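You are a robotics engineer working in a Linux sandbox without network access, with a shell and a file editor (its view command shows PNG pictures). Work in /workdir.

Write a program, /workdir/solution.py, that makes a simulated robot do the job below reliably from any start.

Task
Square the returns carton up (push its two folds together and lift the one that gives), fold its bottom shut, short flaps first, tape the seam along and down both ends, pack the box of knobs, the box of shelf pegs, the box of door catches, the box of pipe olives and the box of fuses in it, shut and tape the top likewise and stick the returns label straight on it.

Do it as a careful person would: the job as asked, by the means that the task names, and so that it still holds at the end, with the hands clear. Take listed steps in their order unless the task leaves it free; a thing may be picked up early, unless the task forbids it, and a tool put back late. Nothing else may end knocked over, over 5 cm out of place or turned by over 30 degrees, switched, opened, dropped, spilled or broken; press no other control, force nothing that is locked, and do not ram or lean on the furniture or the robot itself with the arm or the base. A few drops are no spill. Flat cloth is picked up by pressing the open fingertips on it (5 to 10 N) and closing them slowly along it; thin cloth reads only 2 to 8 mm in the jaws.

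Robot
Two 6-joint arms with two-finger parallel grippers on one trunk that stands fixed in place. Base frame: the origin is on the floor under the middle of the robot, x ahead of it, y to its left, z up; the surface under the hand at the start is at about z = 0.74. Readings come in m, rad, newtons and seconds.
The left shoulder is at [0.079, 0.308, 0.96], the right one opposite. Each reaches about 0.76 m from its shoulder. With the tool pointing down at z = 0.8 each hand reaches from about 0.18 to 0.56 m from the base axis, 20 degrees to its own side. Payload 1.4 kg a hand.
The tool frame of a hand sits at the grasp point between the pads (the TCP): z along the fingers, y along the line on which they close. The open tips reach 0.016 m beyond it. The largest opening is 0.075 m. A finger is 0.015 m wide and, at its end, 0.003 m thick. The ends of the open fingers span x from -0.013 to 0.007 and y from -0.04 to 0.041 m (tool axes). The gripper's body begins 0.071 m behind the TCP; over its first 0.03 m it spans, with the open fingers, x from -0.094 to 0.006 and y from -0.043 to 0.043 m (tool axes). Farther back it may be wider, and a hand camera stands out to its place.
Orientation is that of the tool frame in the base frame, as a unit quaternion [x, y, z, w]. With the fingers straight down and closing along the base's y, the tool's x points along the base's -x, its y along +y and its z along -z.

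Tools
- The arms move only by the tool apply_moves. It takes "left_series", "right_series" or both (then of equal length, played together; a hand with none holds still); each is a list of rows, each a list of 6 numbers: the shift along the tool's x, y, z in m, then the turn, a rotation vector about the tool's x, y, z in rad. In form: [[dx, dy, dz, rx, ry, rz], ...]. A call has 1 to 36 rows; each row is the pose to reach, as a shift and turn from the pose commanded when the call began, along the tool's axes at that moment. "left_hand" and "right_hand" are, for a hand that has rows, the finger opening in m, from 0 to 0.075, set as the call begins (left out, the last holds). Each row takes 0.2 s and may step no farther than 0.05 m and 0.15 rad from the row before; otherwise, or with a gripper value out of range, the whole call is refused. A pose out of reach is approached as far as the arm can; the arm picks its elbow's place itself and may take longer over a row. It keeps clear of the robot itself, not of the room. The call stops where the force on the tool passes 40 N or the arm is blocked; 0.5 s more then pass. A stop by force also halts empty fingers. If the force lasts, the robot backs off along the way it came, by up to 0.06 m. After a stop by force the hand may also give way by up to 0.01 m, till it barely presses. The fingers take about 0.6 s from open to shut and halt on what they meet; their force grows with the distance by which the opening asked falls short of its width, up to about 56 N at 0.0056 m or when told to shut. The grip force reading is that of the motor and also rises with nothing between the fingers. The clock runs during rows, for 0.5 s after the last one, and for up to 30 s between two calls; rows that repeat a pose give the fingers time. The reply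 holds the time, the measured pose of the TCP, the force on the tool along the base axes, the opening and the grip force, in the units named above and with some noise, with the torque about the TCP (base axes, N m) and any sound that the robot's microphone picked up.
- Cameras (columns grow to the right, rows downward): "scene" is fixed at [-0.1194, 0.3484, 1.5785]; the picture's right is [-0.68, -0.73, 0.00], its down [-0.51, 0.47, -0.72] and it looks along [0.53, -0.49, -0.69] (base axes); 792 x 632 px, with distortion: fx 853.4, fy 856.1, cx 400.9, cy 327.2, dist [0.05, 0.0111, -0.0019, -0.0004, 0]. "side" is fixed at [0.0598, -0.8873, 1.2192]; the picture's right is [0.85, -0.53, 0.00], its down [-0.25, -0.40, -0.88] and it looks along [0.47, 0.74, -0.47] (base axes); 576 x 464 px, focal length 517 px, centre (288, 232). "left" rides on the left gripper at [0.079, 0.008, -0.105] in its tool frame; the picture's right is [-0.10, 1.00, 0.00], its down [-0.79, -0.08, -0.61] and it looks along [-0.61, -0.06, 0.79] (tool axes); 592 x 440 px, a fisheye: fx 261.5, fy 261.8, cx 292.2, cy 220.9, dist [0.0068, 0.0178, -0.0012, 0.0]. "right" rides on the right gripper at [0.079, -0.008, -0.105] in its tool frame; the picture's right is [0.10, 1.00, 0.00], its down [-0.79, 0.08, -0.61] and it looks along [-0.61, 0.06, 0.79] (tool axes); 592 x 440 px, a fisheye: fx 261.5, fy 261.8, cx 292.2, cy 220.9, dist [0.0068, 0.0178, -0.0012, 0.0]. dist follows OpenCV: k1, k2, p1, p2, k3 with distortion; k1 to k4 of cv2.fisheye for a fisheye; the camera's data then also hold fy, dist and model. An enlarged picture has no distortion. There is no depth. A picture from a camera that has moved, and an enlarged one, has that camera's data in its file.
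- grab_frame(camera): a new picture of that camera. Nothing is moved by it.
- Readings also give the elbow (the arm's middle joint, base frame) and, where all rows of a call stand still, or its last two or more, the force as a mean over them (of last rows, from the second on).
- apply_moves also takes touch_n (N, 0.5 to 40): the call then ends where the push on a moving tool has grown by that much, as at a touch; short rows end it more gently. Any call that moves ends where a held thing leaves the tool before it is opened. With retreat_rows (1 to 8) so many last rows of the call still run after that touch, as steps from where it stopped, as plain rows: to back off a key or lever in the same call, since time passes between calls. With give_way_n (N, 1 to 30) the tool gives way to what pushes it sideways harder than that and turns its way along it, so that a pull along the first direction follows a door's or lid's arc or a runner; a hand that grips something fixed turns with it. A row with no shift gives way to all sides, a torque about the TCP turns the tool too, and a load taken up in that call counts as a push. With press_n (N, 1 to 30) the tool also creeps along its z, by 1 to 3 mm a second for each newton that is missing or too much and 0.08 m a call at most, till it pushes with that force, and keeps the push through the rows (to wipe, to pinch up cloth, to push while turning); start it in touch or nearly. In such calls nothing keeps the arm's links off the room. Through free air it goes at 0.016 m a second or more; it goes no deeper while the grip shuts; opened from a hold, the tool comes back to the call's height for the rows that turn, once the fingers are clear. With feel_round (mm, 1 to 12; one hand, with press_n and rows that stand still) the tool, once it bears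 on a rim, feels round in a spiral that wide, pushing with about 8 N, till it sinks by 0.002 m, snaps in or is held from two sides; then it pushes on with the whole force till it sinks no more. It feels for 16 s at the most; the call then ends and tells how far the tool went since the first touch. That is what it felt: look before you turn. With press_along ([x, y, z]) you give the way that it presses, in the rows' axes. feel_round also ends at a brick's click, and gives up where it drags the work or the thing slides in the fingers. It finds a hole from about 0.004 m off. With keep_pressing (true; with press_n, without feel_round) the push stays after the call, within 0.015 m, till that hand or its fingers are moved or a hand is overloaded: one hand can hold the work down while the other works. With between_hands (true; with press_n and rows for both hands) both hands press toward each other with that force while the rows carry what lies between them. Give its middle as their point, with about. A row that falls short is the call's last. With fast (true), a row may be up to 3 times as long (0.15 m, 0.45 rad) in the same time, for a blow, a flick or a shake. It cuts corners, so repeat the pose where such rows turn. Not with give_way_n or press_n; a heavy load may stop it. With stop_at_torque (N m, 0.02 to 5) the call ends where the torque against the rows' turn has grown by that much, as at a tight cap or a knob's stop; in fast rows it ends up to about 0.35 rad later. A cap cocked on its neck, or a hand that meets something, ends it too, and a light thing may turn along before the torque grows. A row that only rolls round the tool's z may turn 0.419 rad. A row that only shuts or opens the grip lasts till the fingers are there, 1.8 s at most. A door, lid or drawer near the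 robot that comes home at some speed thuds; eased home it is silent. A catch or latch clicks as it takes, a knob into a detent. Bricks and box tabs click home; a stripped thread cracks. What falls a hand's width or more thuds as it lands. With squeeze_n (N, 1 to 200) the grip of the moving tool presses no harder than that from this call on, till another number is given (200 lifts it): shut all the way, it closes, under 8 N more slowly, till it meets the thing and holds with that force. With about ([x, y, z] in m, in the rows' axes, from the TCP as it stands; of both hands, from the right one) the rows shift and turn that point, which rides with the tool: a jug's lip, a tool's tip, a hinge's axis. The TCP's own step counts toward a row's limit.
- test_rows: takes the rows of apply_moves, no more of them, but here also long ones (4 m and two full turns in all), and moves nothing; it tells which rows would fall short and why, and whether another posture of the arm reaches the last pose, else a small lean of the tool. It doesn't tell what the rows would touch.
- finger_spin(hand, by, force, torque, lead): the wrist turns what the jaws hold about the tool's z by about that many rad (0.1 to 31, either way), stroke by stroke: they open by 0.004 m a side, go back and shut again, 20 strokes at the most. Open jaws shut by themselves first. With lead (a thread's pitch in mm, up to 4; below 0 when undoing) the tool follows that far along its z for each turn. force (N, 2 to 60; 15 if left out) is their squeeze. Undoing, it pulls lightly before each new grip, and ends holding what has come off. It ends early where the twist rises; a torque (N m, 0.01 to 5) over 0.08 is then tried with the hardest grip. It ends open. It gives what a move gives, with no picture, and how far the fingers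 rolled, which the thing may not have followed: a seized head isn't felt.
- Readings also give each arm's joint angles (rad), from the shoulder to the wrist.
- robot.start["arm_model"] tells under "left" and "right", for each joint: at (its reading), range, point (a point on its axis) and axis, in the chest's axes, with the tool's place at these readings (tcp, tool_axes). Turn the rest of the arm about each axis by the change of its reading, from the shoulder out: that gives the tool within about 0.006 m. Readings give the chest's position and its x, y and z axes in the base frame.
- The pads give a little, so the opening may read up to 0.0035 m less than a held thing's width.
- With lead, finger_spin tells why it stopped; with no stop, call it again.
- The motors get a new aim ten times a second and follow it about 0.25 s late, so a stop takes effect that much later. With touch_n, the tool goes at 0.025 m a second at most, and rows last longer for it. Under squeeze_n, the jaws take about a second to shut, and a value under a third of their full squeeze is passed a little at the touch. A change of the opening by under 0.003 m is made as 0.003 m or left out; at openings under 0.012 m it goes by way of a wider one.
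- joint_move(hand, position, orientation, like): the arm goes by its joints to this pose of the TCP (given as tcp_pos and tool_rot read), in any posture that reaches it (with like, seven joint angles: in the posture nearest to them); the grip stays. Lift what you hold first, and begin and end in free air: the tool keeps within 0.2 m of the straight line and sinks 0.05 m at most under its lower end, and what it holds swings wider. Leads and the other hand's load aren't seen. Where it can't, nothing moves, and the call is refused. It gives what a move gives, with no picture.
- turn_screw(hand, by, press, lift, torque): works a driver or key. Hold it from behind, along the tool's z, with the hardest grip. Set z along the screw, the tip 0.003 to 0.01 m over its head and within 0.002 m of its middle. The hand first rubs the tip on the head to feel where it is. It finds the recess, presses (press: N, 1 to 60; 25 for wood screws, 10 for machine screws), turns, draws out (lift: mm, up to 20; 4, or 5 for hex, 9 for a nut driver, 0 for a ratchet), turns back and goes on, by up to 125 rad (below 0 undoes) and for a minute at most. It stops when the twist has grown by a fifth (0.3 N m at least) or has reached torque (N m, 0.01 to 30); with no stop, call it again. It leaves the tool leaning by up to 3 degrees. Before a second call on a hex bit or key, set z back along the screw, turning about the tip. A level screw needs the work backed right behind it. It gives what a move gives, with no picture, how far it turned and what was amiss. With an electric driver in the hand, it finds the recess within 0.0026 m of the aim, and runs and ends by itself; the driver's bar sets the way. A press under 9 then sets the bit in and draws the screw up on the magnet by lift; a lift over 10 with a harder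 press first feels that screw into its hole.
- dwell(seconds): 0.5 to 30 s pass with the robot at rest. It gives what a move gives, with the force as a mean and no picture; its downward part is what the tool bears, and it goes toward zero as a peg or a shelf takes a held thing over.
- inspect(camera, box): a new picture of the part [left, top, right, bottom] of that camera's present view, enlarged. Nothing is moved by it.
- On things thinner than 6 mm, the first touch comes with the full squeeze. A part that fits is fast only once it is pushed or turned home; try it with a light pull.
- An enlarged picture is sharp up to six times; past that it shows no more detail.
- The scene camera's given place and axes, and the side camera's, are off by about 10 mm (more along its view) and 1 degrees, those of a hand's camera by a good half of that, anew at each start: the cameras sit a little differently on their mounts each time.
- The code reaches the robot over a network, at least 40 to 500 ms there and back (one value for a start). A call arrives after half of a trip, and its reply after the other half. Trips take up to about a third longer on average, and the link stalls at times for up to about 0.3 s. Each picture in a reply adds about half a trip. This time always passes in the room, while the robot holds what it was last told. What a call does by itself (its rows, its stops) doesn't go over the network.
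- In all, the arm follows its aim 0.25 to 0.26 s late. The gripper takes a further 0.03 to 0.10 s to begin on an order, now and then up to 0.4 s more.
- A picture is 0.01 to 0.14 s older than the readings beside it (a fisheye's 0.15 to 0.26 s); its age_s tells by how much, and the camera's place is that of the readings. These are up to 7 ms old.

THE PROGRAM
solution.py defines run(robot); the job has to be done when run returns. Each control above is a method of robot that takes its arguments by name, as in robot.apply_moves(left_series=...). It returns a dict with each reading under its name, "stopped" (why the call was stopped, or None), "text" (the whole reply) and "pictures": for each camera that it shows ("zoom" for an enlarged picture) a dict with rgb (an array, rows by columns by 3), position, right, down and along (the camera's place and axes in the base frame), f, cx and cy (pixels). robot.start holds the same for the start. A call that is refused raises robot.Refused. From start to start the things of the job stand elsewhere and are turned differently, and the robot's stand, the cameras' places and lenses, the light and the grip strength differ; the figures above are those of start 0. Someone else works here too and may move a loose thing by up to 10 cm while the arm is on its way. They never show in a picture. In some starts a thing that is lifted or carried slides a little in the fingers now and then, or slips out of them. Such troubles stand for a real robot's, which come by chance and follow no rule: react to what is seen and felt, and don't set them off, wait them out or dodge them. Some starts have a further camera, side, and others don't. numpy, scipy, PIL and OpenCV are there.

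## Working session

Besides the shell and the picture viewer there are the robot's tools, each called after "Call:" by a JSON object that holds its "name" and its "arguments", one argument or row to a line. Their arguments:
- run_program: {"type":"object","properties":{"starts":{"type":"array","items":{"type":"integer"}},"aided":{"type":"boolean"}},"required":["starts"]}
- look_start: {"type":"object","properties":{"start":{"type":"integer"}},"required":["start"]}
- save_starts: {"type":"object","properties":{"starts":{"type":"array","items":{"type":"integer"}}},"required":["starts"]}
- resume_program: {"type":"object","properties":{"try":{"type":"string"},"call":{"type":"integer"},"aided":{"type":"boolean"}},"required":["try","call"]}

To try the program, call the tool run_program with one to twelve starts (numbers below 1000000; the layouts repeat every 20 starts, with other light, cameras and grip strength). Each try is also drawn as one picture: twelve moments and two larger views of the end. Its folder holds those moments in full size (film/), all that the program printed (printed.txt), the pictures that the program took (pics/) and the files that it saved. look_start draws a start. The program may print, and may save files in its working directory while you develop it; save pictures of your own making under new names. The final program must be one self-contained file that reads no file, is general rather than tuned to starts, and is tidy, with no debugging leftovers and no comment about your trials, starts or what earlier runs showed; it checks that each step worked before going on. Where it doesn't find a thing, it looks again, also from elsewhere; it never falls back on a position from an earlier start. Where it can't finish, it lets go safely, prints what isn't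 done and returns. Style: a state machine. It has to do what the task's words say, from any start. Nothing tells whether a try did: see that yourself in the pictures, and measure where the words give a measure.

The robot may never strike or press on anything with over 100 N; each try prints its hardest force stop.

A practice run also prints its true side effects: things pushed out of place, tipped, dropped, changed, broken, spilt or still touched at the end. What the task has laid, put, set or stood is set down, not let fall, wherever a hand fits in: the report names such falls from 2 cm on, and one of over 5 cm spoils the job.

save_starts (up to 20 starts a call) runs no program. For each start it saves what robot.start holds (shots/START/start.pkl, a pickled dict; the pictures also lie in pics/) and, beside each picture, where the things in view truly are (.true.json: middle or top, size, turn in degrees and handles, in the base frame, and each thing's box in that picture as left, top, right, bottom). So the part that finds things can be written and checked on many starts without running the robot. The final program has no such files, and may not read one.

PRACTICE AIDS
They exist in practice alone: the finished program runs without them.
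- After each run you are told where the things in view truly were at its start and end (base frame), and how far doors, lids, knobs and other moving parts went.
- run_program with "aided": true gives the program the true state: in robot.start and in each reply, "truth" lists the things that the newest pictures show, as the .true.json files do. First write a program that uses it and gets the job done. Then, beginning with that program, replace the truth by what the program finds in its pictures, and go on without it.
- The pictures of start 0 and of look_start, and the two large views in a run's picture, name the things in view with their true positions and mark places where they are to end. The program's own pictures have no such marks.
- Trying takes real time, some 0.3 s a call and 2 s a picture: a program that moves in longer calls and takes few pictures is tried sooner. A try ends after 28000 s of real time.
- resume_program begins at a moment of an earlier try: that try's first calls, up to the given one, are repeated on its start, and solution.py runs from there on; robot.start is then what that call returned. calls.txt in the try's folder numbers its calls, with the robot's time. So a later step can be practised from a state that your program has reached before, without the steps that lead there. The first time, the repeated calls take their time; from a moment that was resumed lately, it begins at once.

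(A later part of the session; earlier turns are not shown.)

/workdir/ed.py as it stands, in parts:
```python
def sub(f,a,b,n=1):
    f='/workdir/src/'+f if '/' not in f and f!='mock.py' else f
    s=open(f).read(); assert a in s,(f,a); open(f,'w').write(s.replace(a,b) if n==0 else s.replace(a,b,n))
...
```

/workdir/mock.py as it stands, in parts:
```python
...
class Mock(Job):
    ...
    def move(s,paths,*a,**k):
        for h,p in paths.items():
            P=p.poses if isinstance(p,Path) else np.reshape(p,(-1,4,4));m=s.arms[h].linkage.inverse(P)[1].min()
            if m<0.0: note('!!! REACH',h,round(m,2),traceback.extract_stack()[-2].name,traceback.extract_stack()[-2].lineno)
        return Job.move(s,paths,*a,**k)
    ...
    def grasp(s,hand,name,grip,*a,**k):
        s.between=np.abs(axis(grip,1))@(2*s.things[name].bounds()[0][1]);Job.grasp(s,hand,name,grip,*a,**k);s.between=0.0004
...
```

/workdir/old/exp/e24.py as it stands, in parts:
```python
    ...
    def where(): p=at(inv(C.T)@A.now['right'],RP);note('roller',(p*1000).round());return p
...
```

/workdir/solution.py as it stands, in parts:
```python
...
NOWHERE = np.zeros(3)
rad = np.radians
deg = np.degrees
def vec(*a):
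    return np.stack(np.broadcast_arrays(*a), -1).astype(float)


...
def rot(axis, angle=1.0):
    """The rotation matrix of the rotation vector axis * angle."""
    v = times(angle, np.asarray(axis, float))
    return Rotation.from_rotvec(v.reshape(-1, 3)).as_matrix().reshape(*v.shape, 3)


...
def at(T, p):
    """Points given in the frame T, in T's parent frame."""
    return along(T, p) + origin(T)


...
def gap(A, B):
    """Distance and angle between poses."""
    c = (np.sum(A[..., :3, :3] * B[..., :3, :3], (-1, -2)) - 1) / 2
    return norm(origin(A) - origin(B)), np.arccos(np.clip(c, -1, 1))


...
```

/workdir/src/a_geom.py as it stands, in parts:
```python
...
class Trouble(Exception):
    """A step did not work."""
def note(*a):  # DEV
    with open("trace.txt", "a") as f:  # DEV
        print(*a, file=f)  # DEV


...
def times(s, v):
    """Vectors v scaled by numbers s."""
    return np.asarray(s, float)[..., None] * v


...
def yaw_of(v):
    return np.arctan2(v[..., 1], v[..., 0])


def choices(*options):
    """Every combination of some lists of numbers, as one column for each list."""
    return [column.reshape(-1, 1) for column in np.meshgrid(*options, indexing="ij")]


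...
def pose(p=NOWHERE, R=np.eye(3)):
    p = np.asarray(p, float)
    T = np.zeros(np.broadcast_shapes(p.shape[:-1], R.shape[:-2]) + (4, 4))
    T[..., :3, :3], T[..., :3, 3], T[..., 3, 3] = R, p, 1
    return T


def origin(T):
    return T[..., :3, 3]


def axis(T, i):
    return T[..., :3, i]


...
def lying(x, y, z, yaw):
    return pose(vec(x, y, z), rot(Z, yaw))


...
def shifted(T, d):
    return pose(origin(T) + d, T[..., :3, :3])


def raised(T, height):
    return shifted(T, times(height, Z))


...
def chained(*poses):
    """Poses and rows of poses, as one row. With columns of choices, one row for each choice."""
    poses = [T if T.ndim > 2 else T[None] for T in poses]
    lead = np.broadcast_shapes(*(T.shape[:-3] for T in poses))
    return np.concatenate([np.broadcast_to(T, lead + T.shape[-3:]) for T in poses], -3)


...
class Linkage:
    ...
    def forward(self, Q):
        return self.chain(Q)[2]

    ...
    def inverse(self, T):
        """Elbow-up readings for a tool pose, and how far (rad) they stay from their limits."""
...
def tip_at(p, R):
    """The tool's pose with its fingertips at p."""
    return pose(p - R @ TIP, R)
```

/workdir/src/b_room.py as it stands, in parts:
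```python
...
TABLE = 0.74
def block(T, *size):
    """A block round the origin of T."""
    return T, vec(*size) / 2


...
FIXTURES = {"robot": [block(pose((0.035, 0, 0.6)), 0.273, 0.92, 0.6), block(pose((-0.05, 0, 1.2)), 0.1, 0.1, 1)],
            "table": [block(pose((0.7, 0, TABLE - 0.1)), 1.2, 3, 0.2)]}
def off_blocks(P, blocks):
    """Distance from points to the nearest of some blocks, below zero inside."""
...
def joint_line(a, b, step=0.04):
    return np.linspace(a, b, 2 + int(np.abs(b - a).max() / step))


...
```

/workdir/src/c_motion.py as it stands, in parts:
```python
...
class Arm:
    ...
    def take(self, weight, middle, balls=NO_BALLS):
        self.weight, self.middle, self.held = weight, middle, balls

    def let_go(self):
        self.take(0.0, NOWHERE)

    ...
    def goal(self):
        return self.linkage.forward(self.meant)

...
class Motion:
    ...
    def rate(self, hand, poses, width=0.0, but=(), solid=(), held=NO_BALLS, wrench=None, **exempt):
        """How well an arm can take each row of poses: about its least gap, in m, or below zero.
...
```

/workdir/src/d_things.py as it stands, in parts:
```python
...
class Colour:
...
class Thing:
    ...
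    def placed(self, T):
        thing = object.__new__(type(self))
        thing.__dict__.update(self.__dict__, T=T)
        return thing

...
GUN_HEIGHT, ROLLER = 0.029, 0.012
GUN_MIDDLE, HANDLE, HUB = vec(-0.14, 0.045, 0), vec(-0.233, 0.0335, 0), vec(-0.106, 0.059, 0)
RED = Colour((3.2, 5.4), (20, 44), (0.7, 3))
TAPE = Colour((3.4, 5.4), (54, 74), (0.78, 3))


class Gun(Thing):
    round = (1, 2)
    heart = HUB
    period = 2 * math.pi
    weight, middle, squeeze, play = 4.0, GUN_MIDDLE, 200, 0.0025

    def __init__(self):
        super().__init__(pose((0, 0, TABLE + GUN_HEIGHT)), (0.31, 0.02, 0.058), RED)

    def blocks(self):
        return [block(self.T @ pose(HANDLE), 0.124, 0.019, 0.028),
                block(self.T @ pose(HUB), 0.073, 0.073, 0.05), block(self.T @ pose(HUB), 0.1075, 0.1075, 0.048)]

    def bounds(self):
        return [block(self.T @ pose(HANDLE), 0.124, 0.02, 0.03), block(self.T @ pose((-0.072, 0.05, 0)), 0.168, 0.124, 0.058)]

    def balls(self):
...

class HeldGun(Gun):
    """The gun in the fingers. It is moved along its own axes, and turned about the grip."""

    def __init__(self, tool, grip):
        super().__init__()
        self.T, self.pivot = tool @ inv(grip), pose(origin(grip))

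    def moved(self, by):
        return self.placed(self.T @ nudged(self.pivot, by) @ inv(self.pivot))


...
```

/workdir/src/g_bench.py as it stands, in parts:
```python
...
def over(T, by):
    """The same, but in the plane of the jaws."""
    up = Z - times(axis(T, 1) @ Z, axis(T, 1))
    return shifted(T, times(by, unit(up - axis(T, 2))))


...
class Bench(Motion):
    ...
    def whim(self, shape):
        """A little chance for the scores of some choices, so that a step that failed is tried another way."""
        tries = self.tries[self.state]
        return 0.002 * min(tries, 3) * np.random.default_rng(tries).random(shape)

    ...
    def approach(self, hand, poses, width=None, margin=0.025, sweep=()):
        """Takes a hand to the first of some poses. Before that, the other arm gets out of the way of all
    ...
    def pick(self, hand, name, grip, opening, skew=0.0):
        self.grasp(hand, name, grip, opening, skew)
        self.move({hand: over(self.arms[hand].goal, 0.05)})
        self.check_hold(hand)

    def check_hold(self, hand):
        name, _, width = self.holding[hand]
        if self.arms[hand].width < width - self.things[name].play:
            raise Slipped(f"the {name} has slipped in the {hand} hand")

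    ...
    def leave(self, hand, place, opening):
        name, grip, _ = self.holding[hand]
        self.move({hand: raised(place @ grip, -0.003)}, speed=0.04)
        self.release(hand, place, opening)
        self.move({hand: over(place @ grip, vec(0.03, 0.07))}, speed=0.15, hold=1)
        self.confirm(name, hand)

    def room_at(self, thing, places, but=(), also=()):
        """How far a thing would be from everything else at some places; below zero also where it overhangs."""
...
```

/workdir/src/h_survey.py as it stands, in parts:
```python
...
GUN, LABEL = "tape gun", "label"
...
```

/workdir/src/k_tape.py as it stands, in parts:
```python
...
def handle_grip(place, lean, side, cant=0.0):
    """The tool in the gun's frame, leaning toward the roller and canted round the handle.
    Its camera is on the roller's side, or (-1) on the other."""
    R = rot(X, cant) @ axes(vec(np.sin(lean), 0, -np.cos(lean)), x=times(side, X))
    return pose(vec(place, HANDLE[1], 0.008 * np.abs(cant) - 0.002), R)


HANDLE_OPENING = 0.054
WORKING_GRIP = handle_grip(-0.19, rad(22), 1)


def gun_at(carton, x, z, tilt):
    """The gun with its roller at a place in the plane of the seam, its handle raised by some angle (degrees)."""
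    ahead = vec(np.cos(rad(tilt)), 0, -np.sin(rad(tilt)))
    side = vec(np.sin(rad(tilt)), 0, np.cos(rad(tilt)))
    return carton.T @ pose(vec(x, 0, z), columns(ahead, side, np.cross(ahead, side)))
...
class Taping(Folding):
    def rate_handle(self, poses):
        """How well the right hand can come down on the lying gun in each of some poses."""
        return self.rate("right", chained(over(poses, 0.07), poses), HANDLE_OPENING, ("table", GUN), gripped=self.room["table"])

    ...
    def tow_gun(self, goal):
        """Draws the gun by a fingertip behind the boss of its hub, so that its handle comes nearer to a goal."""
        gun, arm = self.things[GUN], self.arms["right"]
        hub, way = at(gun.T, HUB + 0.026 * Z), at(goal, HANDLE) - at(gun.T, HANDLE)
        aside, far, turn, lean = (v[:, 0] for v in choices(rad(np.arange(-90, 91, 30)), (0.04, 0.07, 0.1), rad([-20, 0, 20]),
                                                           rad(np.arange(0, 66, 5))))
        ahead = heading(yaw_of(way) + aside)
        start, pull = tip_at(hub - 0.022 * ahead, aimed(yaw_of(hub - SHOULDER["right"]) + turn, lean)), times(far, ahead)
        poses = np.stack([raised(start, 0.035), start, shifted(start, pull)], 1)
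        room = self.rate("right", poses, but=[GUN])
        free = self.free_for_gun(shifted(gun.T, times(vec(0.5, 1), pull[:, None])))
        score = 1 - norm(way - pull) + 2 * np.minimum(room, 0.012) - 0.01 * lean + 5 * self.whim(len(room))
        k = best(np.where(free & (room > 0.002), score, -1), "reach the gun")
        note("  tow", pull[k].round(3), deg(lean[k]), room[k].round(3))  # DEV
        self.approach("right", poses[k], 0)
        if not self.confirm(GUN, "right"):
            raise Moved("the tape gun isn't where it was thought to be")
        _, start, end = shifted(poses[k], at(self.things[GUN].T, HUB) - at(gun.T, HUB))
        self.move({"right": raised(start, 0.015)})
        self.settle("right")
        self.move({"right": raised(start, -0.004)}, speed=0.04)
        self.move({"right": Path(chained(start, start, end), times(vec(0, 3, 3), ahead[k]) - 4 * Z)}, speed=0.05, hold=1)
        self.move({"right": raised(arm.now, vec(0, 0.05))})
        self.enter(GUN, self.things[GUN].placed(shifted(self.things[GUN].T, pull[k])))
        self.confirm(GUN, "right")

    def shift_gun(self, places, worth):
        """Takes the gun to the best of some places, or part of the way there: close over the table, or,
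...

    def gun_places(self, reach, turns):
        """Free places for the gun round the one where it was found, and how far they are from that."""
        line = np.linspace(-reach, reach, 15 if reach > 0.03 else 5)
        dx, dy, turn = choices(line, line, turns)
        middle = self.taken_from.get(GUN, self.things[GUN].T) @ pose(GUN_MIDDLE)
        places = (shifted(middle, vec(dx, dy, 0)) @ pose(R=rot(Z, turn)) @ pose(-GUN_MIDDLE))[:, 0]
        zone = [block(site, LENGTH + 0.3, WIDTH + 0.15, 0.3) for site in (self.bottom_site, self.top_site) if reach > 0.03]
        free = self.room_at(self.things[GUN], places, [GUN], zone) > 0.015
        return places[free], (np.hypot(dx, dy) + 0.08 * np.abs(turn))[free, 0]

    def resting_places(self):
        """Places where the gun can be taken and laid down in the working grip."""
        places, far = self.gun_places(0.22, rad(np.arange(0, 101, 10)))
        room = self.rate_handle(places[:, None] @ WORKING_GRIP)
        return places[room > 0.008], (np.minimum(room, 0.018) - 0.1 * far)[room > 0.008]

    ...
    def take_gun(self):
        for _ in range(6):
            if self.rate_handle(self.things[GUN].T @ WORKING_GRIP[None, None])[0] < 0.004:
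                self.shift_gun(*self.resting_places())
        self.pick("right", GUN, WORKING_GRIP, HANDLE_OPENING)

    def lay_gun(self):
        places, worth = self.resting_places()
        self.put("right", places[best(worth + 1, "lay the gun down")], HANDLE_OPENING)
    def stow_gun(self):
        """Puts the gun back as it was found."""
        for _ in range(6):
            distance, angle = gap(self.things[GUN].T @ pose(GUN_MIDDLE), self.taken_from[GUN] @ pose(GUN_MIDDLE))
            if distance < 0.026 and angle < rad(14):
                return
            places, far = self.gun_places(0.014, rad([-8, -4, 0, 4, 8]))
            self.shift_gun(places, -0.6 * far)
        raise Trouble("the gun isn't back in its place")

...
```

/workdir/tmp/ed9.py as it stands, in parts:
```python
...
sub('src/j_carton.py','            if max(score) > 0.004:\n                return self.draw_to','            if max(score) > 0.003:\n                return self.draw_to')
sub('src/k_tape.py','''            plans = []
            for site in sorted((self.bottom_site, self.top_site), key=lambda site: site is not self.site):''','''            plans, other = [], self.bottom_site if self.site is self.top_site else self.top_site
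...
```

View /workdir/tmp/a.png

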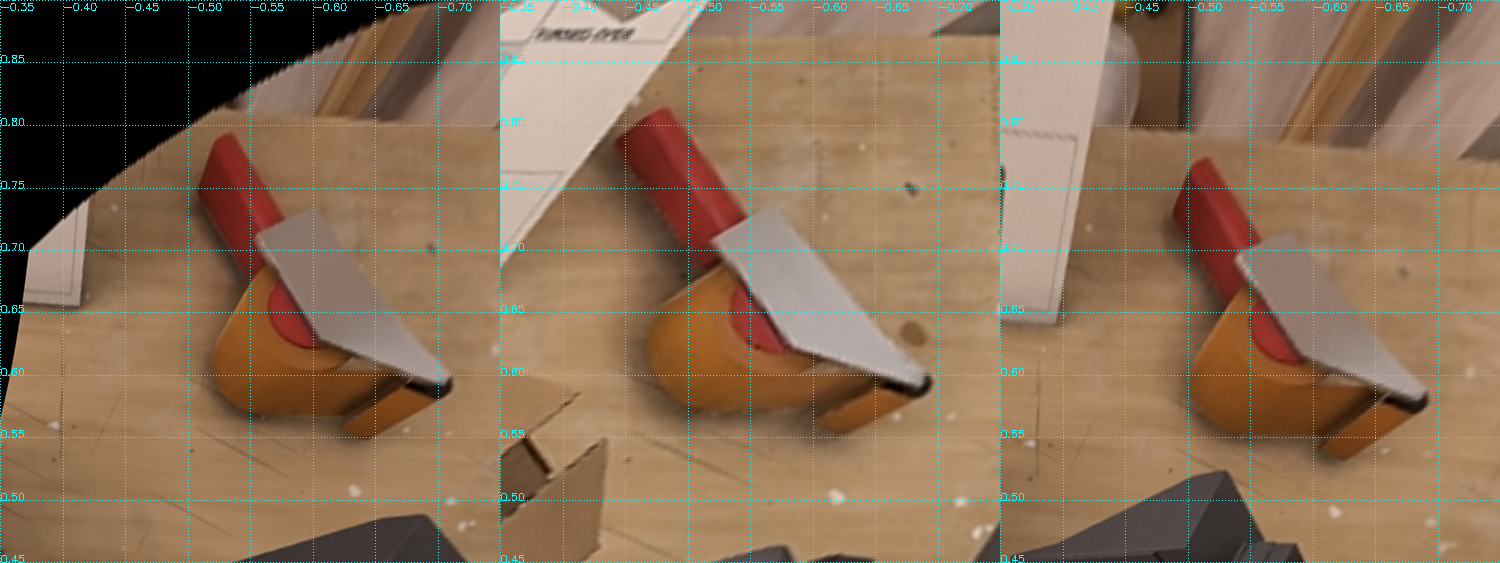

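```bash
cd /workdir && cat src/c_motion.py
```

```text
# ----------------------------------------------------------------------------
# Moving the arms.
# ----------------------------------------------------------------------------
ROW_TIME, ROW_SHIFT, ROW_TURN, ROWS = 0.2, 0.049, 0.148, 36
SIDE = {"left": 1, "right": -1}
PARKED = {hand: pose((0.27, 0.5 * side, 1.0), aimed(0.75 * side, 0.35)) for hand, side in SIDE.items()}


class Slipped(Trouble):
    """A held thing has left the fingers."""


class Blocked(Trouble):
    """An arm can't follow its command."""


class Crowded(Trouble):
    """The robot would stop a move, since it takes an arm too near itself or the other one."""


class Path:
    """Poses for a tool, and how it is to push in each: with a force at a point of the tool, and a twist."""

    def __init__(self, poses, force=NOWHERE, point=TIP, twist=NOWHERE):
        self.poses = np.reshape(poses, (-1, 4, 4))
        force = np.broadcast_to(force, (len(self.poses), 3))
        self.wrench = np.hstack([force, twist + np.cross(along(self.poses, point), force)])


class Arm:
    """One arm: where it is, where it is meant to be, and what it holds."""

    def __init__(self, hand, reply):
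        self.hand = hand
        self.linkage = AS_READ[hand]
        self.read(reply)
        self.rest()
        self.let_go()

    def read(self, reply):
        R = Rotation.from_quat(reply[self.hand + "_tool_rot"]).as_matrix()
        self.reported = pose(reply[self.hand + "_tcp_pos"], R)
        self.readings = AS_READ[self.hand].inverse(self.reported)[0]
        self.angles = reply[self.hand + "_joint angles"]
        self.width = reply[self.hand + "_gripper_width"]

    def rest(self):
        """Takes the present posture for the one that is commanded."""
        self.meant = self.sent = self.readings
        self.wrench, self.trend, self.trim = np.zeros((3, 6))

    def relax(self):
        """Drops what was added to the commands to make up for friction."""
        self.trim = np.zeros(6)

    def take(self, weight, middle, balls=NO_BALLS):
        self.weight, self.middle, self.held = weight, middle, balls

    def let_go(self):
        self.take(0.0, NOWHERE)

    @property
    def joints(self):
        """The readings, less what the joints give under the present load."""
        return self.readings - self.linkage.give * (self.sent - self.readings)

    @property
    def now(self):
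        return self.linkage.forward(self.joints)

    @property
    def goal(self):
        return self.linkage.forward(self.meant)

    def balls(self, Q=None, width=None):
        return self.linkage.balls(self.joints if Q is None else Q, self.width if width is None else width, self.held)

    def bearing(self, poses, wrench):
        """The postures for some poses, and those to command so that the soft joints hold them under load."""
        Q = self.linkage.inverse(poses)[0]
        load = np.concatenate(np.broadcast_arrays(Z, np.cross(along(poses, self.middle), Z)), -1) * self.weight
        return Q, Q + self.linkage.torques(Q, wrench + load) * (1 + self.linkage.give) / STIFFNESS

    def strain(self, poses, loaded):
        """How far commanded postures lie ahead of their poses, as a share of what an arm bears for long."""
        distance, angle = gap(self.linkage.forward(loaded), poses)
        return np.maximum(distance / 0.12, angle / 0.42)

    def commands(self, poses, wrench, brief=False):
        """The postures to command for a row of poses, each joint led by as much as friction holds it back."""
        (Q, loaded), trends = self.bearing(poses, wrench), []
        if not brief:
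            loaded = Q + times(1 / np.maximum(self.strain(poses, loaded), 1), loaded - Q)
        for step in np.diff(np.vstack([self.meant, Q]), axis=0):
            self.trend = np.clip(self.trend + step / 0.006, -1, 1)
            trends.append(self.trend)
        self.meant, self.wrench = Q[-1], wrench[-1]
        return np.clip(loaded + FRICTION_LAG * trends + self.trim, JOINT_LOW, JOINT_HIGH)


class Motion:
    """Plans free ways for the two arms, and turns poses in the base frame into rows."""

    def __init__(self, robot):
        self.robot = robot
        self.arms = {hand: Arm(hand, robot.start) for hand in HANDS}
        self.room = dict(FIXTURES)
        self.heard = []

    def read(self, reply):
        for arm in self.arms.values():
            arm.read(reply)
        self.heard += [sound.strip() for sound in str(reply.get("heard") or "").split(",") if sound]
        self.reply = reply  # DEV
        return reply

    def blocks(self, but=()):
        return [b for name, blocks in self.room.items() if name not in but for b in blocks]

    def rate(self, hand, poses, width=0.0, but=(), solid=(), held=NO_BALLS, wrench=None, **exempt):
        """How well an arm can take each row of poses: about its least gap, in m, or below zero.
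        A stretched elbow rates low, since the force readings run wild there."""
        arm = self.arms[hand]
        Q, spare = arm.linkage.inverse(poses)
        if wrench is not None:
            loaded = arm.bearing(poses, wrench)[1]
            spare = np.minimum(spare, 0.05 + np.minimum(loaded - JOINT_LOW, JOINT_HIGH - loaded).min(-1))
        spare = np.atleast_1d(spare.min(-1))
        score, reached = spare - 1, spare > 0.04
        if reached.any():
            Q = Q.reshape(-1, *Q.shape[-2:])[reached]
            gaps = gaps_of(arm.linkage.balls(Q, width, held), [*self.blocks(but), *solid], **exempt)
            gaps = np.minimum(gaps, 0.0025 + 0.07 * np.maximum(Q[..., 2] - STRETCHED, 0))
            score[reached] = np.minimum(gaps.min(-1), 0.08 * spare[reached])
        return score

    def move(self, paths, speed=0.1, turn=0.7, grip=None, hold=0, brief=False, **options):
        """Takes each hand of paths through its poses, all in step, and sets the grips that are named."""
        paths = {hand: path if isinstance(path, Path) else Path(path) for hand, path in paths.items()}
        count = max([len(path.poses) for path in paths.values()] + [1])
        ways, lengths = {}, np.zeros(count)
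        for hand in {*paths, *(grip or ())}:
            arm = self.arms[hand]
            poses, wrench = arm.goal[None], arm.wrench[None]
            if hand in paths:
                poses, wrench = np.concatenate([poses, paths[hand].poses]), np.vstack([wrench, paths[hand].wrench])
            index = np.minimum(np.arange(count + 1), len(poses) - 1)
            ways[hand] = poses[index], wrench[index]
            told = arm.linkage.forward(arm.bearing(*ways[hand])[1])
            distance, angle = gap(told[:-1], told[1:])
            lengths = np.max([lengths, distance / (speed * ROW_TIME), angle / (turn * ROW_TIME)], 0)
        marks = np.concatenate([[0], np.cumsum(lengths + 1e-6)])
        stops = [0] + [marks[i + 1] for i in range(count) if i == count - 1 or lengths[i:i + 2].max() > 1]
        rows = np.concatenate([np.linspace(a, b, math.ceil(b - a) + 1)[1:] for a, b in zip(stops, stops[1:])])
        place = np.interp(np.pad(rows, (0, hold), "edge"), marks, np.arange(count + 1))
        i = np.minimum(place.astype(int), count - 1)
        s = place - i
        self.send({hand: self.arms[hand].commands(between(poses[i], poses[i + 1], s),
                                                  wrench[i] + times(s, wrench[i + 1] - wrench[i]), brief)
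                   for hand, (poses, wrench) in ways.items()}, grip, **options)

    def send(self, postures, grip=None, tested=False, **options):
        """Plays rows of postures, with more of them between those that lie too far apart."""
        postures = {hand: np.vstack([self.arms[hand].sent, Q]) for hand, Q in postures.items()}
        while True:
            poses = {hand: AS_READ[hand].forward(Q) for hand, Q in postures.items()}
            steps = [np.maximum(*np.divide(gap(T[:-1], T[1:]), [[ROW_SHIFT], [ROW_TURN]])) for T in poses.values()]
            long = np.flatnonzero(np.max(steps, 0) > 1)
            if not len(long):
                break
            postures = {hand: np.insert(Q, long + 1, (Q[long] + Q[long + 1]) / 2, 0) for hand, Q in postures.items()}
        call = {hand + "_hand": float(np.clip(width, 0, OPEN)) for hand, width in (grip or {}).items()}
        first = 0
        while first < len(steps[0]):
            rows = {hand: inv(T[first]) @ T[first + 1:first + 1 + ROWS] for hand, T in poses.items()}
            wide = np.max([gap(S, pose())[1] for S in rows.values()], 0) > 2.6
            n = int(np.argmax(wide)) if wide.any() else len(wide)
            series = {hand + "_series": np.hstack([origin(S), rotvec(S[:, :3, :3])])[:n].round(6).tolist() for hand, S in rows.items()}
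            if tested and any("fall short" in key for key in self.robot.test_rows(**series)):
                note("!!! crowded", self.robot.test_rows(**series)["text"][:200])  # DEV
                for arm in map(self.arms.get, postures):
                    arm.meant, arm.wrench = arm.joints, np.zeros(6)
                raise Crowded("the arms are in each other's way")
            reply = self.read(self.robot.apply_moves(**series, **call, **options))
            first, call = first + n, {}
            for hand, Q in postures.items():
                self.arms[hand].sent = Q[first]
            self.trace(postures, first == len(steps[0]))  # DEV
            self.check(reply, postures)

    def check(self, reply, hands):
        """Raises Trouble if a call was cut short, with the commanded poses known again."""
        short = [key for key in reply if key.startswith(("left hand", "right hand"))]
        if not reply["stopped"] and not short:
            return
        for hand in sorted(HANDS, key=lambda hand: hand in hands):
            self.anchor(self.arms[hand])
        why = reply["stopped"] or short[0]
        if "robot's body" in reply["text"]:
            self.room["robot"] = [(T, half + 0.01) for T, half in self.room["robot"]]
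        raise (Slipped if "left the tool" in why else Blocked if "blocked" in why else Trouble)(why.split(";")[0])

    def anchor(self, arm):
        """Commands an arm to stay where it is, with what it holds."""
        arm.rest()
        Q, loaded = arm.bearing(arm.goal, arm.wrench)
        arm.sent = arm.readings + loaded - Q
        T = AS_READ[arm.hand].forward(arm.sent)
        try:
            self.read(self.robot.joint_move(hand=arm.hand, position=origin(T).tolist(), like=arm.angles,
                                            orientation=Rotation.from_matrix(T[:3, :3]).as_quat().tolist()))
        except self.robot.Refused:
            arm.rest()

    def grip(self, widths, hold=2, **options):
        self.move({}, grip=widths, hold=hold, **options)

    def off_course(self, hand):
        arm = self.arms[hand]
        return origin(arm.now) - origin(arm.goal)

    def settle(self, *hands, within=0.002):
        """Takes up what the joints' friction has left of the way to the poses that are meant.
        A hand that is farther off has met something, and is left as it is. An arm that reaches far out sways,
        and is given time to come to rest."""
        for most in (0.014, 0.022, 0.022):
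            swaying, postures = {hand: [self.arms[hand].sent] * 2 for hand in hands if self.arms[hand].meant[2] < SWAYING}, {}
            if swaying:
                self.send(swaying)
            for arm in map(self.arms.get, hands):
                distance, angle = gap(arm.now, arm.goal)
                if within < max(distance, 0.1 * angle) < most:
                    left = np.clip(arm.linkage.step(arm.meant, nudge_between(arm.now, arm.goal)), -0.06, 0.06)
                    trend = np.where(np.abs(left) > 0.002, np.sign(left), arm.trend)
                    arm.trim = arm.trim + np.where(trend * arm.trend > 0, left, 0)
                    arm.trend = trend
                    postures[arm.hand] = arm.commands(arm.goal[None], arm.wrench[None]).repeat(2, 0)
            if not postures:
                return
            self.send(postures)
            hands, within = list(postures), 1.4 * within

    def way(self, hand, T, width, other, margin, wary=0.0):
        """Postures along a free way to a pose, with the other arm in the posture given, if any; or None.
        A wary way keeps so much farther from that arm."""
        arm, solid = self.arms[hand], self.blocks()
        partner = (vec(0, 0, -9)[None], vec(0.0)) if other is None else self.arms[OTHER[hand]].balls(other)
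        goal = np.clip(arm.linkage.inverse(T)[0], JOINT_LOW, JOINT_HIGH)
        if gaps_of(arm.balls(goal, width), [], other=partner) < 0.002:
            return None

        def gaps(Q):
            """Besides the gaps: the wrist stays ahead of the shoulder, and the elbow bent."""
            out = dot(arm.linkage.chain(Q)[0][..., 4, :] - SHOULDER[hand], heading(Q[..., 0]))
            balls = arm.balls(Q, width)
            bent = np.minimum(out - 0.03, 0.1 * (Q[..., 2] - STRETCHED))
            return np.stack([np.minimum(gaps_of(balls, solid), bent), off_balls(*balls, *partner) - wary], -1)

        return route(arm.meant, goal, gaps, margin)

    def ways(self, goals, widths, margin, wary=0.0):
        """A free way for each hand, if they go one after the other; or None."""
        orders = [list(goals), list(goals)[::-1]][:len(goals)]
        for order, margin in [(order, m) for m in (margin, margin / 2, margin / 5) for order in orders]:
            ways, other = {}, self.arms[OTHER[order[0]]].joints
            for hand in order:
                ways[hand] = self.way(hand, goals[hand], widths[hand], other, margin, wary)
                if ways[hand] is None:
                    break
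                other = ways[hand][-1]
            else:
                return ways
        for hand in goals: note("  no way", hand, origin(self.arms[hand].now).round(2), origin(goals[hand]).round(2), "other", origin(self.arms[OTHER[hand]].now).round(2), [(n, round(float(gaps_of(self.arms[hand].balls(Q, widths[hand]), b)), 3)) for Q in (self.arms[hand].meant, self.arms[hand].linkage.inverse(goals[hand])[0]) for n, b in self.room.items() if gaps_of(self.arms[hand].balls(Q, widths[hand]), b) < 0.01], [round(float(gaps_of(self.arms[hand].balls(Q, widths[hand]), [], other=self.arms[OTHER[hand]].balls())), 3) for Q in (self.arms[hand].meant, self.arms[hand].linkage.inverse(goals[hand])[0])])  # DEV
        return None

    def travel(self, goals, grip=None, margin=0.025):
        """Goes to poses through free air, round whatever is in the way."""
        grip = grip or {}
        widths = {hand: max(self.arms[hand].width, grip.get(hand, 0)) for hand in goals}
        for wary in (0, 0.015, 0.03, 0.05):
            ways = self.ways(goals, widths, margin, wary)
            if ways is None and len(goals) == 2 and goals is not PARKED:
                self.travel(PARKED)
                ways = self.ways(goals, widths, margin, wary)
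            if ways is None:
                break
            with contextlib.suppress(Crowded):
                return self.follow(ways, widths, grip, margin + 2 * wary)
        raise Trouble("an arm finds no free way")

    def follow(self, ways, widths, grip, margin):
        """Takes the arms along free ways: both at once where they keep a margin between them, else in turn."""
        turns = [{hand: Q} for hand, Q in ways.items()]
        if len(ways) == 2:
            count = max(map(len, ways.values()))
            both = {hand: ndimage.zoom(Q, (count / len(Q), 1), order=1, mode="nearest") for hand, Q in ways.items()}
            left, right = (self.arms[hand].balls(both[hand], widths[hand]) for hand in HANDS)
            if off_balls(*left, *right).min() > margin:
                turns = [both]
        for postures in turns:
            for hand in postures:
                self.arms[hand].relax()
            self.move({hand: self.arms[hand].linkage.forward(Q) for hand, Q in postures.items()}, 0.23, 0.68,
                      {hand: grip[hand] for hand in postures if hand in grip}, hold=1, tested=True)

    def calls(self):  # DEV
        return getattr(self.robot, "_n", 1) - 1 + getattr(self, "base", 0)  # DEV

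    def trace(self, hands, last):  # DEV
        reply = self.reply  # DEV
        s = f"[{self.calls()}] t={reply['time_s']:.1f}"  # DEV
        for h in sorted(hands):  # DEV
            arm = self.arms[h]  # DEV
            e = (origin(arm.now) - origin(arm.goal)) * 1000 * last  # DEV
            a = deg(gap(arm.now, arm.goal)[1]) * last  # DEV
            s += f" {h[0]} p={(origin(arm.now) * 1000).round().astype(int).tolist()} e={e.round().astype(int).tolist()} a={a:.0f}{' q=%.2f/%.2f' % (arm.readings[2], arm.sent[2]) if arm.readings[2] < 0.85 else ''} F={np.round(reply[h + '_force']).astype(int).tolist()} w={arm.width * 1000:.0f}{'/%.0f' % reply[h + '_gripper_force'] if reply[h + '_gripper_force'] > 3 and arm.width > 0.0009 else ''}".replace(", ", ",")  # DEV
        s += "".join(f" | {k}: {v}" for k, v in reply.items() if v and not k.startswith(("left_", "right_", "chest", "text", "time_s", "pictures", "truth", "arm_model", "stops so", "stopped in")) and "joints allow" not in k)  # DEV
        note("   ", s[:300])  # DEV
```

```bash
cd /workdir && sed -n 1,175p src/a_geom.py; sed -n 1,115p src/b_room.py | grep -n "def \|^[A-Z_, ]* = " ; grep -n "GUN\|Gun" src/h_survey.py src/i_boxes.py src/j_carton.py src/l_label.py
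```

```text
"""Makes up the returns carton, packs it, tapes it shut and labels it.

The job is a state machine (class Job, at the end). Each state looks, acts and checks its result.
"""
import contextlib
import enum
import math
import pickle, re, os, glob, time  # DEV

import cv2
import numpy as np
from scipy import ndimage
from scipy.linalg import block_diag
from scipy.spatial.transform import Rotation


class Trouble(Exception):
    """A step did not work."""


def note(*a):  # DEV
    with open("trace.txt", "a") as f:  # DEV
        print(*a, file=f)  # DEV


# ----------------------------------------------------------------------------
# Geometry. A pose is a 4x4 matrix in the base frame. Most functions also take arrays of their arguments.
# ----------------------------------------------------------------------------
X, Y, Z = np.eye(3)
NOWHERE = np.zeros(3)
rad = np.radians
deg = np.degrees


def vec(*a):
    return np.stack(np.broadcast_arrays(*a), -1).astype(float)


def times(s, v):
    """Vectors v scaled by numbers s."""
    return np.asarray(s, float)[..., None] * v


def norm(v):
    return np.linalg.norm(v, axis=-1)


def unit(v):
    return times(1 / (norm(v) + 1e-12), v)


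def dot(a, b):
    return np.sum(np.multiply(a, b), -1)


def wrap(a, period=2 * math.pi):
    return (a + period / 2) % period - period / 2


def heading(yaw):
    return vec(np.cos(yaw), np.sin(yaw), 0)


def yaw_of(v):
    return np.arctan2(v[..., 1], v[..., 0])


def choices(*options):
    """Every combination of some lists of numbers, as one column for each list."""
    return [column.reshape(-1, 1) for column in np.meshgrid(*options, indexing="ij")]


def rot(axis, angle=1.0):
    """The rotation matrix of the rotation vector axis * angle."""
    v = times(angle, np.asarray(axis, float))
    return Rotation.from_rotvec(v.reshape(-1, 3)).as_matrix().reshape(*v.shape, 3)


def rotvec(R):
    return Rotation.from_matrix(R.reshape(-1, 3, 3)).as_rotvec().reshape(R.shape[:-1])


def columns(*vectors):
    return np.stack(np.broadcast_arrays(*vectors), -1)


def pose(p=NOWHERE, R=np.eye(3)):
    p = np.asarray(p, float)
    T = np.zeros(np.broadcast_shapes(p.shape[:-1], R.shape[:-2]) + (4, 4))
    T[..., :3, :3], T[..., :3, 3], T[..., 3, 3] = R, p, 1
    return T


def origin(T):
    return T[..., :3, 3]


def axis(T, i):
    return T[..., :3, i]


def along(T, v):
    """Directions given in the frame T, in T's parent frame."""
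    return (T[..., :3, :3] @ np.asarray(v, float)[..., None])[..., 0]


def at(T, p):
    """Points given in the frame T, in T's parent frame."""
    return along(T, p) + origin(T)


def all_at(T, P):
    """A list of points, for each of some frames."""
    return origin(T)[..., None, :] + P @ np.swapaxes(T[..., :3, :3], -1, -2)


def inv(T):
    R = np.swapaxes(T[..., :3, :3], -1, -2)
    return pose(-along(R, origin(T)), R)


def lying(x, y, z, yaw):
    return pose(vec(x, y, z), rot(Z, yaw))


def level(T, z):
    """A pose set level at some height, with the heading of its x."""
    return lying(*origin(T)[:2], z, yaw_of(axis(T, 0)))


def shifted(T, d):
    return pose(origin(T) + d, T[..., :3, :3])


def raised(T, height):
    return shifted(T, times(height, Z))


def backed(T, by):
    """A tool drawn back along its fingers."""
    return shifted(T, -times(by, axis(T, 2)))


def nudged(T, by):
    """A pose shifted by three numbers and turned about its origin by three more, all along the base's axes."""
    return pose(origin(T) + by[:3], rot(by[3:6]) @ T[..., :3, :3])


def nudge_between(A, B):
    return np.concatenate([origin(B) - origin(A), rotvec(B[..., :3, :3] @ np.swapaxes(A[..., :3, :3], -1, -2))], -1)


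def between(A, B, s):
    turn = rotvec((inv(A) @ B)[..., :3, :3])
    return pose(origin(A) + times(s, origin(B) - origin(A)), A[..., :3, :3] @ rot(turn, s))


def gap(A, B):
    """Distance and angle between poses."""
    c = (np.sum(A[..., :3, :3] * B[..., :3, :3], (-1, -2)) - 1) / 2
    return norm(origin(A) - origin(B)), np.arccos(np.clip(c, -1, 1))


def chained(*poses):
    """Poses and rows of poses, as one row. With columns of choices, one row for each choice."""
    poses = [T if T.ndim > 2 else T[None] for T in poses]
    lead = np.broadcast_shapes(*(T.shape[:-3] for T in poses))
    return np.concatenate([np.broadcast_to(T, lead + T.shape[-3:]) for T in poses], -3)


def axes(z, x=None, y=None):
    """Tool axes with the fingers along z and x (or y) as near as can be to the one given."""
    z = unit(z)
    y = unit(np.cross(z, np.cross(y, z) if x is None else x))
    return columns(np.cross(y, z), y, z)
6:TABLE = 0.74
9:def block(T, *size):
14:def corners(blocks):
19:def spread(blocks):
24:FIXTURES = {"robot": [block(pose((0.035, 0, 0.6)), 0.273, 0.92, 0.6), block(pose((-0.05, 0, 1.2)), 0.1, 0.1, 1)],
28:def off_blocks(P, blocks):
39:def off_balls(P, radii, middles, sizes):
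47:def gaps_of(balls, solid, touched=(), gripped=(), other=None):
64:def joint_line(a, b, step=0.04):
68:def joint_distance(a, b):
72:def route(start, goal, gaps, margin):
79:    def free(a, b):
80:        Q = joint_line(a, b)
84:    def branch(tree, i):
87:    def shortened(way):
src/h_survey.py:6:GUN, LABEL = "tape gun", "label"
src/h_survey.py:113:        wanted = [(GUN, Gun(), (right, middle[1] - 0.1)), (LABEL, Label(), (middle[1] + 0.2, left))]
src/i_boxes.py:62:        gun = [(T, half + 0.04) for T, half in self.room[GUN]]
```

```bash
cd /workdir && cat ed.py mk.sh && sed -n 60,70p src/b_room.py && sed -n 108,128p src/h_survey.py && python3 - <<'E'
from ed import *
sub('src/d_things.py','''TAPE = Colour((3.4, 5.4), (54, 74), (0.78, 3))


class Gun(Thing):
    round = (1, 2)
    heart = HUB
    period = 2 * math.pi
    weight, middle, squeeze, play = 4.0, GUN_MIDDLE, 200, 0.0025

    def __init__(self):
        super().__init__(pose((0, 0, TABLE + GUN_HEIGHT)), (0.31, 0.02, 0.058), RED)
''','''TAPE = Colour((3.4, 5.4), (54, 74), (0.78, 3))
STEEL = Colour((3.9, 6), (-200, 200), (-1, 0.24))
OVER = pose(HANDLE - 0.003 * Z, rot(X, math.pi)) @ pose(-HANDLE)


class Gun(Thing):
    """The tape gun. It can be towed by a fingertip on its crown, so far behind the boss that stands there."""
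    round = (1, 2)
    heart = HUB
    period = 2 * math.pi
    weight, middle, squeeze, play = 4.0, GUN_MIDDLE, 200, 0.0025
    upturned, crown, boss = False, HUB + 0.026 * Z, 0.022

    def __init__(self):
        super().__init__(pose((0, 0, TABLE + GUN_HEIGHT)), (0.31, 0.02, 0.058), RED)

    def postures(self):
        return [Gun(), UpturnedGun()]
''')
sub('src/d_things.py','''class HeldGun(Gun):''','''class UpturnedGun(Gun):
    """The gun on its roll, with the side plate uppermost. Its frame is the gun's, turned over round the handle."""
    heart, middle = HANDLE, at(OVER, GUN_MIDDLE)
    upturned, crown, boss = True, at(OVER, (-0.11, 0.042, -GUN_HEIGHT)), 0.0

    def blocks(self):
        plate = self.T @ OVER @ pose(-0.028 * Z)
        return [*Gun.blocks(self.placed(self.T @ OVER)), block(plate @ pose((-0.126, 0.0435, 0)), 0.096, 0.047, 0.002),
                block(plate @ lying(-0.108, 0.023, 0, rad(-10)), 0.124, 0.03, 0.002)]

    def bounds(self):
        return Gun.bounds(self.placed(self.T @ OVER))

    def balls(self):
        balls = super().balls()
        return np.column_stack([at(OVER, balls[:, :3]), balls[:, 3]])

    def seamless(self):
        out = super().seamless()
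        out[3, [1, 2]] = out[4, [0, 1, 3]] = True
        return out

    def likeness(self, inner, outer, part):
        return np.where(part > 2, STEEL(inner) * (1 - STEEL(outer)), super().likeness(inner, outer, part))


class HeldGun(Gun):''')
sub('src/k_tape.py','''        """Draws the gun by a fingertip behind the boss of its hub, so that its handle comes nearer to a goal."""
        gun, arm = self.things[GUN], self.arms["right"]
        hub, way = at(gun.T, HUB + 0.026 * Z), at(goal, HANDLE) - at(gun.T, HANDLE)''','''        """Draws the gun by a fingertip, so that its handle comes nearer to a goal."""
        gun, arm = self.things[GUN], self.arms["right"]
        hub, way = at(gun.T, gun.crown), at(goal, HANDLE) - at(gun.T, HANDLE)''')
sub('src/k_tape.py','tip_at(hub - 0.022 * ahead,','tip_at(hub - gun.boss * ahead,')
sub('src/k_tape.py','at(self.things[GUN].T, HUB) - at(gun.T, HUB))','at(self.things[GUN].T, gun.crown) - hub)')
sub('src/k_tape.py','''    def gun_places(self, reach, turns):
        """Free places for the gun round the one where it was found, and how far they are from that."""''','''    def turn_gun(self):
        """Turns the gun over. In a light grip on its handle it swings down as it is lifted; then it is stood on
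        its roller and laid down the other way. If that can't be done where it lies, it is shifted."""
        def lifts(places):
            T = places @ grips
            return np.minimum(self.rate_handle(T.reshape(-1, 1, 4, 4)),
                              self.rate("right", raised(T, vec(0.5, 1) * HANGING).reshape(-1, 2, 4, 4), 0.02, [GUN]))

        gun, arm, turns = self.things[GUN], self.arms["right"], rad(np.arange(-180, 180, 20))
        turned = gun.postures()[not gun.upturned]
        tip, side = choices(rad([-22, -10, 0, 10, 22, 34, 46]), (1, -1))
        grips, ends = (handle_grip(PIVOT, k * side * tip, k * side) for k in (1, -1))
        picks = lifts(gun.T) - 0.004 * np.abs(tip[:, 0]) * 0
        plans = []
        if picks.max() > 0.004:
            places, far = self.gun_places(turned, 0.22, turns)
            arcs = (places[:, None, None] @ shifted(ends, ARC)).reshape(-1, len(ARC), 4, 4)
            room = np.minimum(self.rate("right", arcs[:, :-1], 0.02, [GUN]), self.rate_handle(arcs[:, -1:])).reshape(len(places), -1)
            score = (np.minimum(picks, 0.014)[:, None, None] + np.minimum(room, 0.014) - 0.05 * far[:, None] + self.whim(room.shape)
                     + np.where((side == side.T)[:, None] & (picks > 0.004)[:, None, None] & (room > 0.004), 1, -1))
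            for i, k, j in zip(*np.unravel_index(np.argsort(-score, None)[:min(300, (score > 0).sum())], score.shape)):
                arc = places[k] @ shifted(ends[j], ARC)
                way = arm.linkage.forward(joint_line(*arm.linkage.inverse(chained(raised(gun.T @ grips[i], HANGING), arc[0]))[0], 0.15))
                hanging = origin(way)[:, None] - times(vec(0.12, 0.18, 0.24), Z)
                if (self.rate("right", way[None], 0.02, [GUN])[0] > 0.004 and origin(way)[:, 2].min() > TABLE + HANGING
                        and np.abs(axis(way, 1)[:, 2]).max() < 0.3
                        and off_blocks(hanging, self.blocks((*FIXTURES, GUN))).min() > 0.07):
                    plans.append((i, k, j, way))
                    break
        if not plans:
            places, far = self.gun_places(gun, 0.22, turns)
            room = lifts(places[:, None, None]).reshape(len(places), -1).max(1)
            return self.shift_gun(places[room > 0.008], (np.minimum(room, 0.018) - 0.1 * far)[room > 0.008])
        i, k, j, way = plans[0]
        note("  turn gun to", origin(places[k]).round(3), deg(yaw_of(axis(places[k], 0))).round(), picks[i].round(3), room[k, j].round(3), deg(tip[i]), side[i], deg(tip[j]))  # DEV
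        self.approach("right", chained(over(gun.T @ grips[i], 0.07), way), HANDLE_OPENING)
        self.grasp("right", GUN, grips[i, 0], HANDLE_OPENING, squeeze=SWINGING)
        arm.take(0.8 * gun.weight, NOWHERE)
        self.move({"right": way}, turn=0.5, hold=2)
        self.check_hold("right")
        arm.let_go()
        self.move({"right": places[k] @ shifted(ends[j], ARC[1:-1])}, speed=0.08)
        self.things[GUN], self.holding["right"] = turned, (GUN, ends[j, 0], arm.width)
        self.leave("right", places[k], HANDLE_OPENING)

    def gun_places(self, gun, reach, turns):
        """Free places for the gun round the one where it was found, and how far they are from that."""''')
sub('src/k_tape.py','free = self.room_at(self.things[GUN], places, [GUN], zone) > 0.015','free = self.room_at(gun, places, [GUN], zone) > 0.015')
sub('src/k_tape.py','self.gun_places(0.22, rad(np.arange(0, 101, 10)))','self.gun_places(Gun(), 0.22, rad(np.arange(0, 101, 10)))')
sub('src/k_tape.py','self.gun_places(0.014,','self.gun_places(Gun(), 0.014,')
sub('src/k_tape.py','''        for _ in range(6):
            if self.rate_handle(self.things[GUN].T @ WORKING_GRIP[None, None])[0] < 0.004:
                self.shift_gun(*self.resting_places())
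        self.pick("right", GUN, WORKING_GRIP, HANDLE_OPENING)
''','''        for _ in range(8):
            if self.things[GUN].upturned:
                self.turn_gun()
            elif self.rate_handle(self.things[GUN].T @ WORKING_GRIP[None, None])[0] < 0.004:
                self.shift_gun(*self.resting_places())
            else:
                return self.pick("right", GUN, WORKING_GRIP, HANDLE_OPENING)
        raise Trouble("the gun doesn't lie ready to hand")
''')
sub('src/k_tape.py','''        for _ in range(6):
            distance, angle = gap(self.things[GUN].T @ pose(GUN_MIDDLE), self.taken_from[GUN] @ pose(GUN_MIDDLE))
            if distance < 0.026 and angle < rad(14):
                return
            places, far = self.gun_places(Gun(), 0.014, rad([-8, -4, 0, 4, 8]))
            self.shift_gun(places, -0.6 * far)
''','''        for _ in range(8):
            distance, angle = gap(self.things[GUN].T @ pose(GUN_MIDDLE), self.taken_from[GUN] @ pose(GUN_MIDDLE))
            if self.things[GUN].upturned:
                self.turn_gun()
            elif distance > 0.026 or angle > rad(14):
                places, far = self.gun_places(Gun(), 0.014, rad([-8, -4, 0, 4, 8]))
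                self.shift_gun(places, -0.6 * far)
            else:
                return
''')
sub('src/k_tape.py','''WORKING_GRIP = handle_grip(-0.19, rad(22), 1)
''','''WORKING_GRIP = handle_grip(-0.19, rad(22), 1)

# To be turned over, the gun is held so far along its handle with so light a squeeze, and lifted by so much.
# The hand then comes down on this arc to where the gun is to lie.
PIVOT, SWINGING, HANGING = -0.25, 14, 0.25
ARC = np.vstack([vec(0.28, 0, HANGING), vec(0.28, 0, 0.224), [vec(0.255 - 0.252 * np.cos(a), 0, 0.252 * np.sin(a) - 0.027 * np.sin(a) ** 2) for a in rad([80, 60, 40, 20, 4])], NOWHERE])
''')
E
```

```text
def sub(f,a,b,n=1):
    f='/workdir/src/'+f if '/' not in f and f!='mock.py' else f
    s=open(f).read(); assert a in s,(f,a); open(f,'w').write(s.replace(a,b) if n==0 else s.replace(a,b,n))
def cut(f,a,b,new):
    f='/workdir/src/'+f if '/' not in f and f!='mock.py' else f
    s=open(f).read(); i=s.index(a); k=s.index(b,i) if b else len(s); open(f,'w').write(s[:i]+new+s[k:])
#!/bin/bash
# mk.sh ['python lines to append']  -> solution.py = library + dev helpers + settings
cd /workdir; cat src/*.py > solution.py; printf '%s\n' "$@" >> solution.py; python3 -m py_compile solution.py
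        least = np.minimum(least, off_balls(P, radii, *other))
    return least


def joint_line(a, b, step=0.04):
    return np.linspace(a, b, 2 + int(np.abs(b - a).max() / step))


def joint_distance(a, b):
    return norm((a - b) * (1, 1, 0.8, 0.5, 0.4, 0.25))

        note("table", np.round(self.table, 3).tolist())  # DEV

    def find_things(self, views):
        middle, doubtful = origin(self.carton.T), []
        (front, back), (right, left) = self.table
        wanted = [(GUN, Gun(), (right, middle[1] - 0.1)), (LABEL, Label(), (middle[1] + 0.2, left))]
        for name, thing, across in wanted + [(name, Box(name), (middle[1], left)) for name in BOXES]:
            found, merit = self.eyes.locate([thing], views, (front, back), across, self.blocks((*FIXTURES, "carton")))
            self.show("locate " + name, views, self.eyes.last)  # DEV
            self.things[name] = thing.placed(shifted(thing.T, vec(middle[0], np.mean(across), 0)))
            if found:
                self.enter(name, found)
            if merit < SURE:
                doubtful.append(name)
        for name in doubtful:
            self.find(name)

    def enter(self, name, thing):
        if name == LABEL and axis(thing.T, 0)[0] < 0:
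            thing = thing.placed(thing.T @ pose(R=rot(Z, math.pi)))
        super().enter(name, thing)
```

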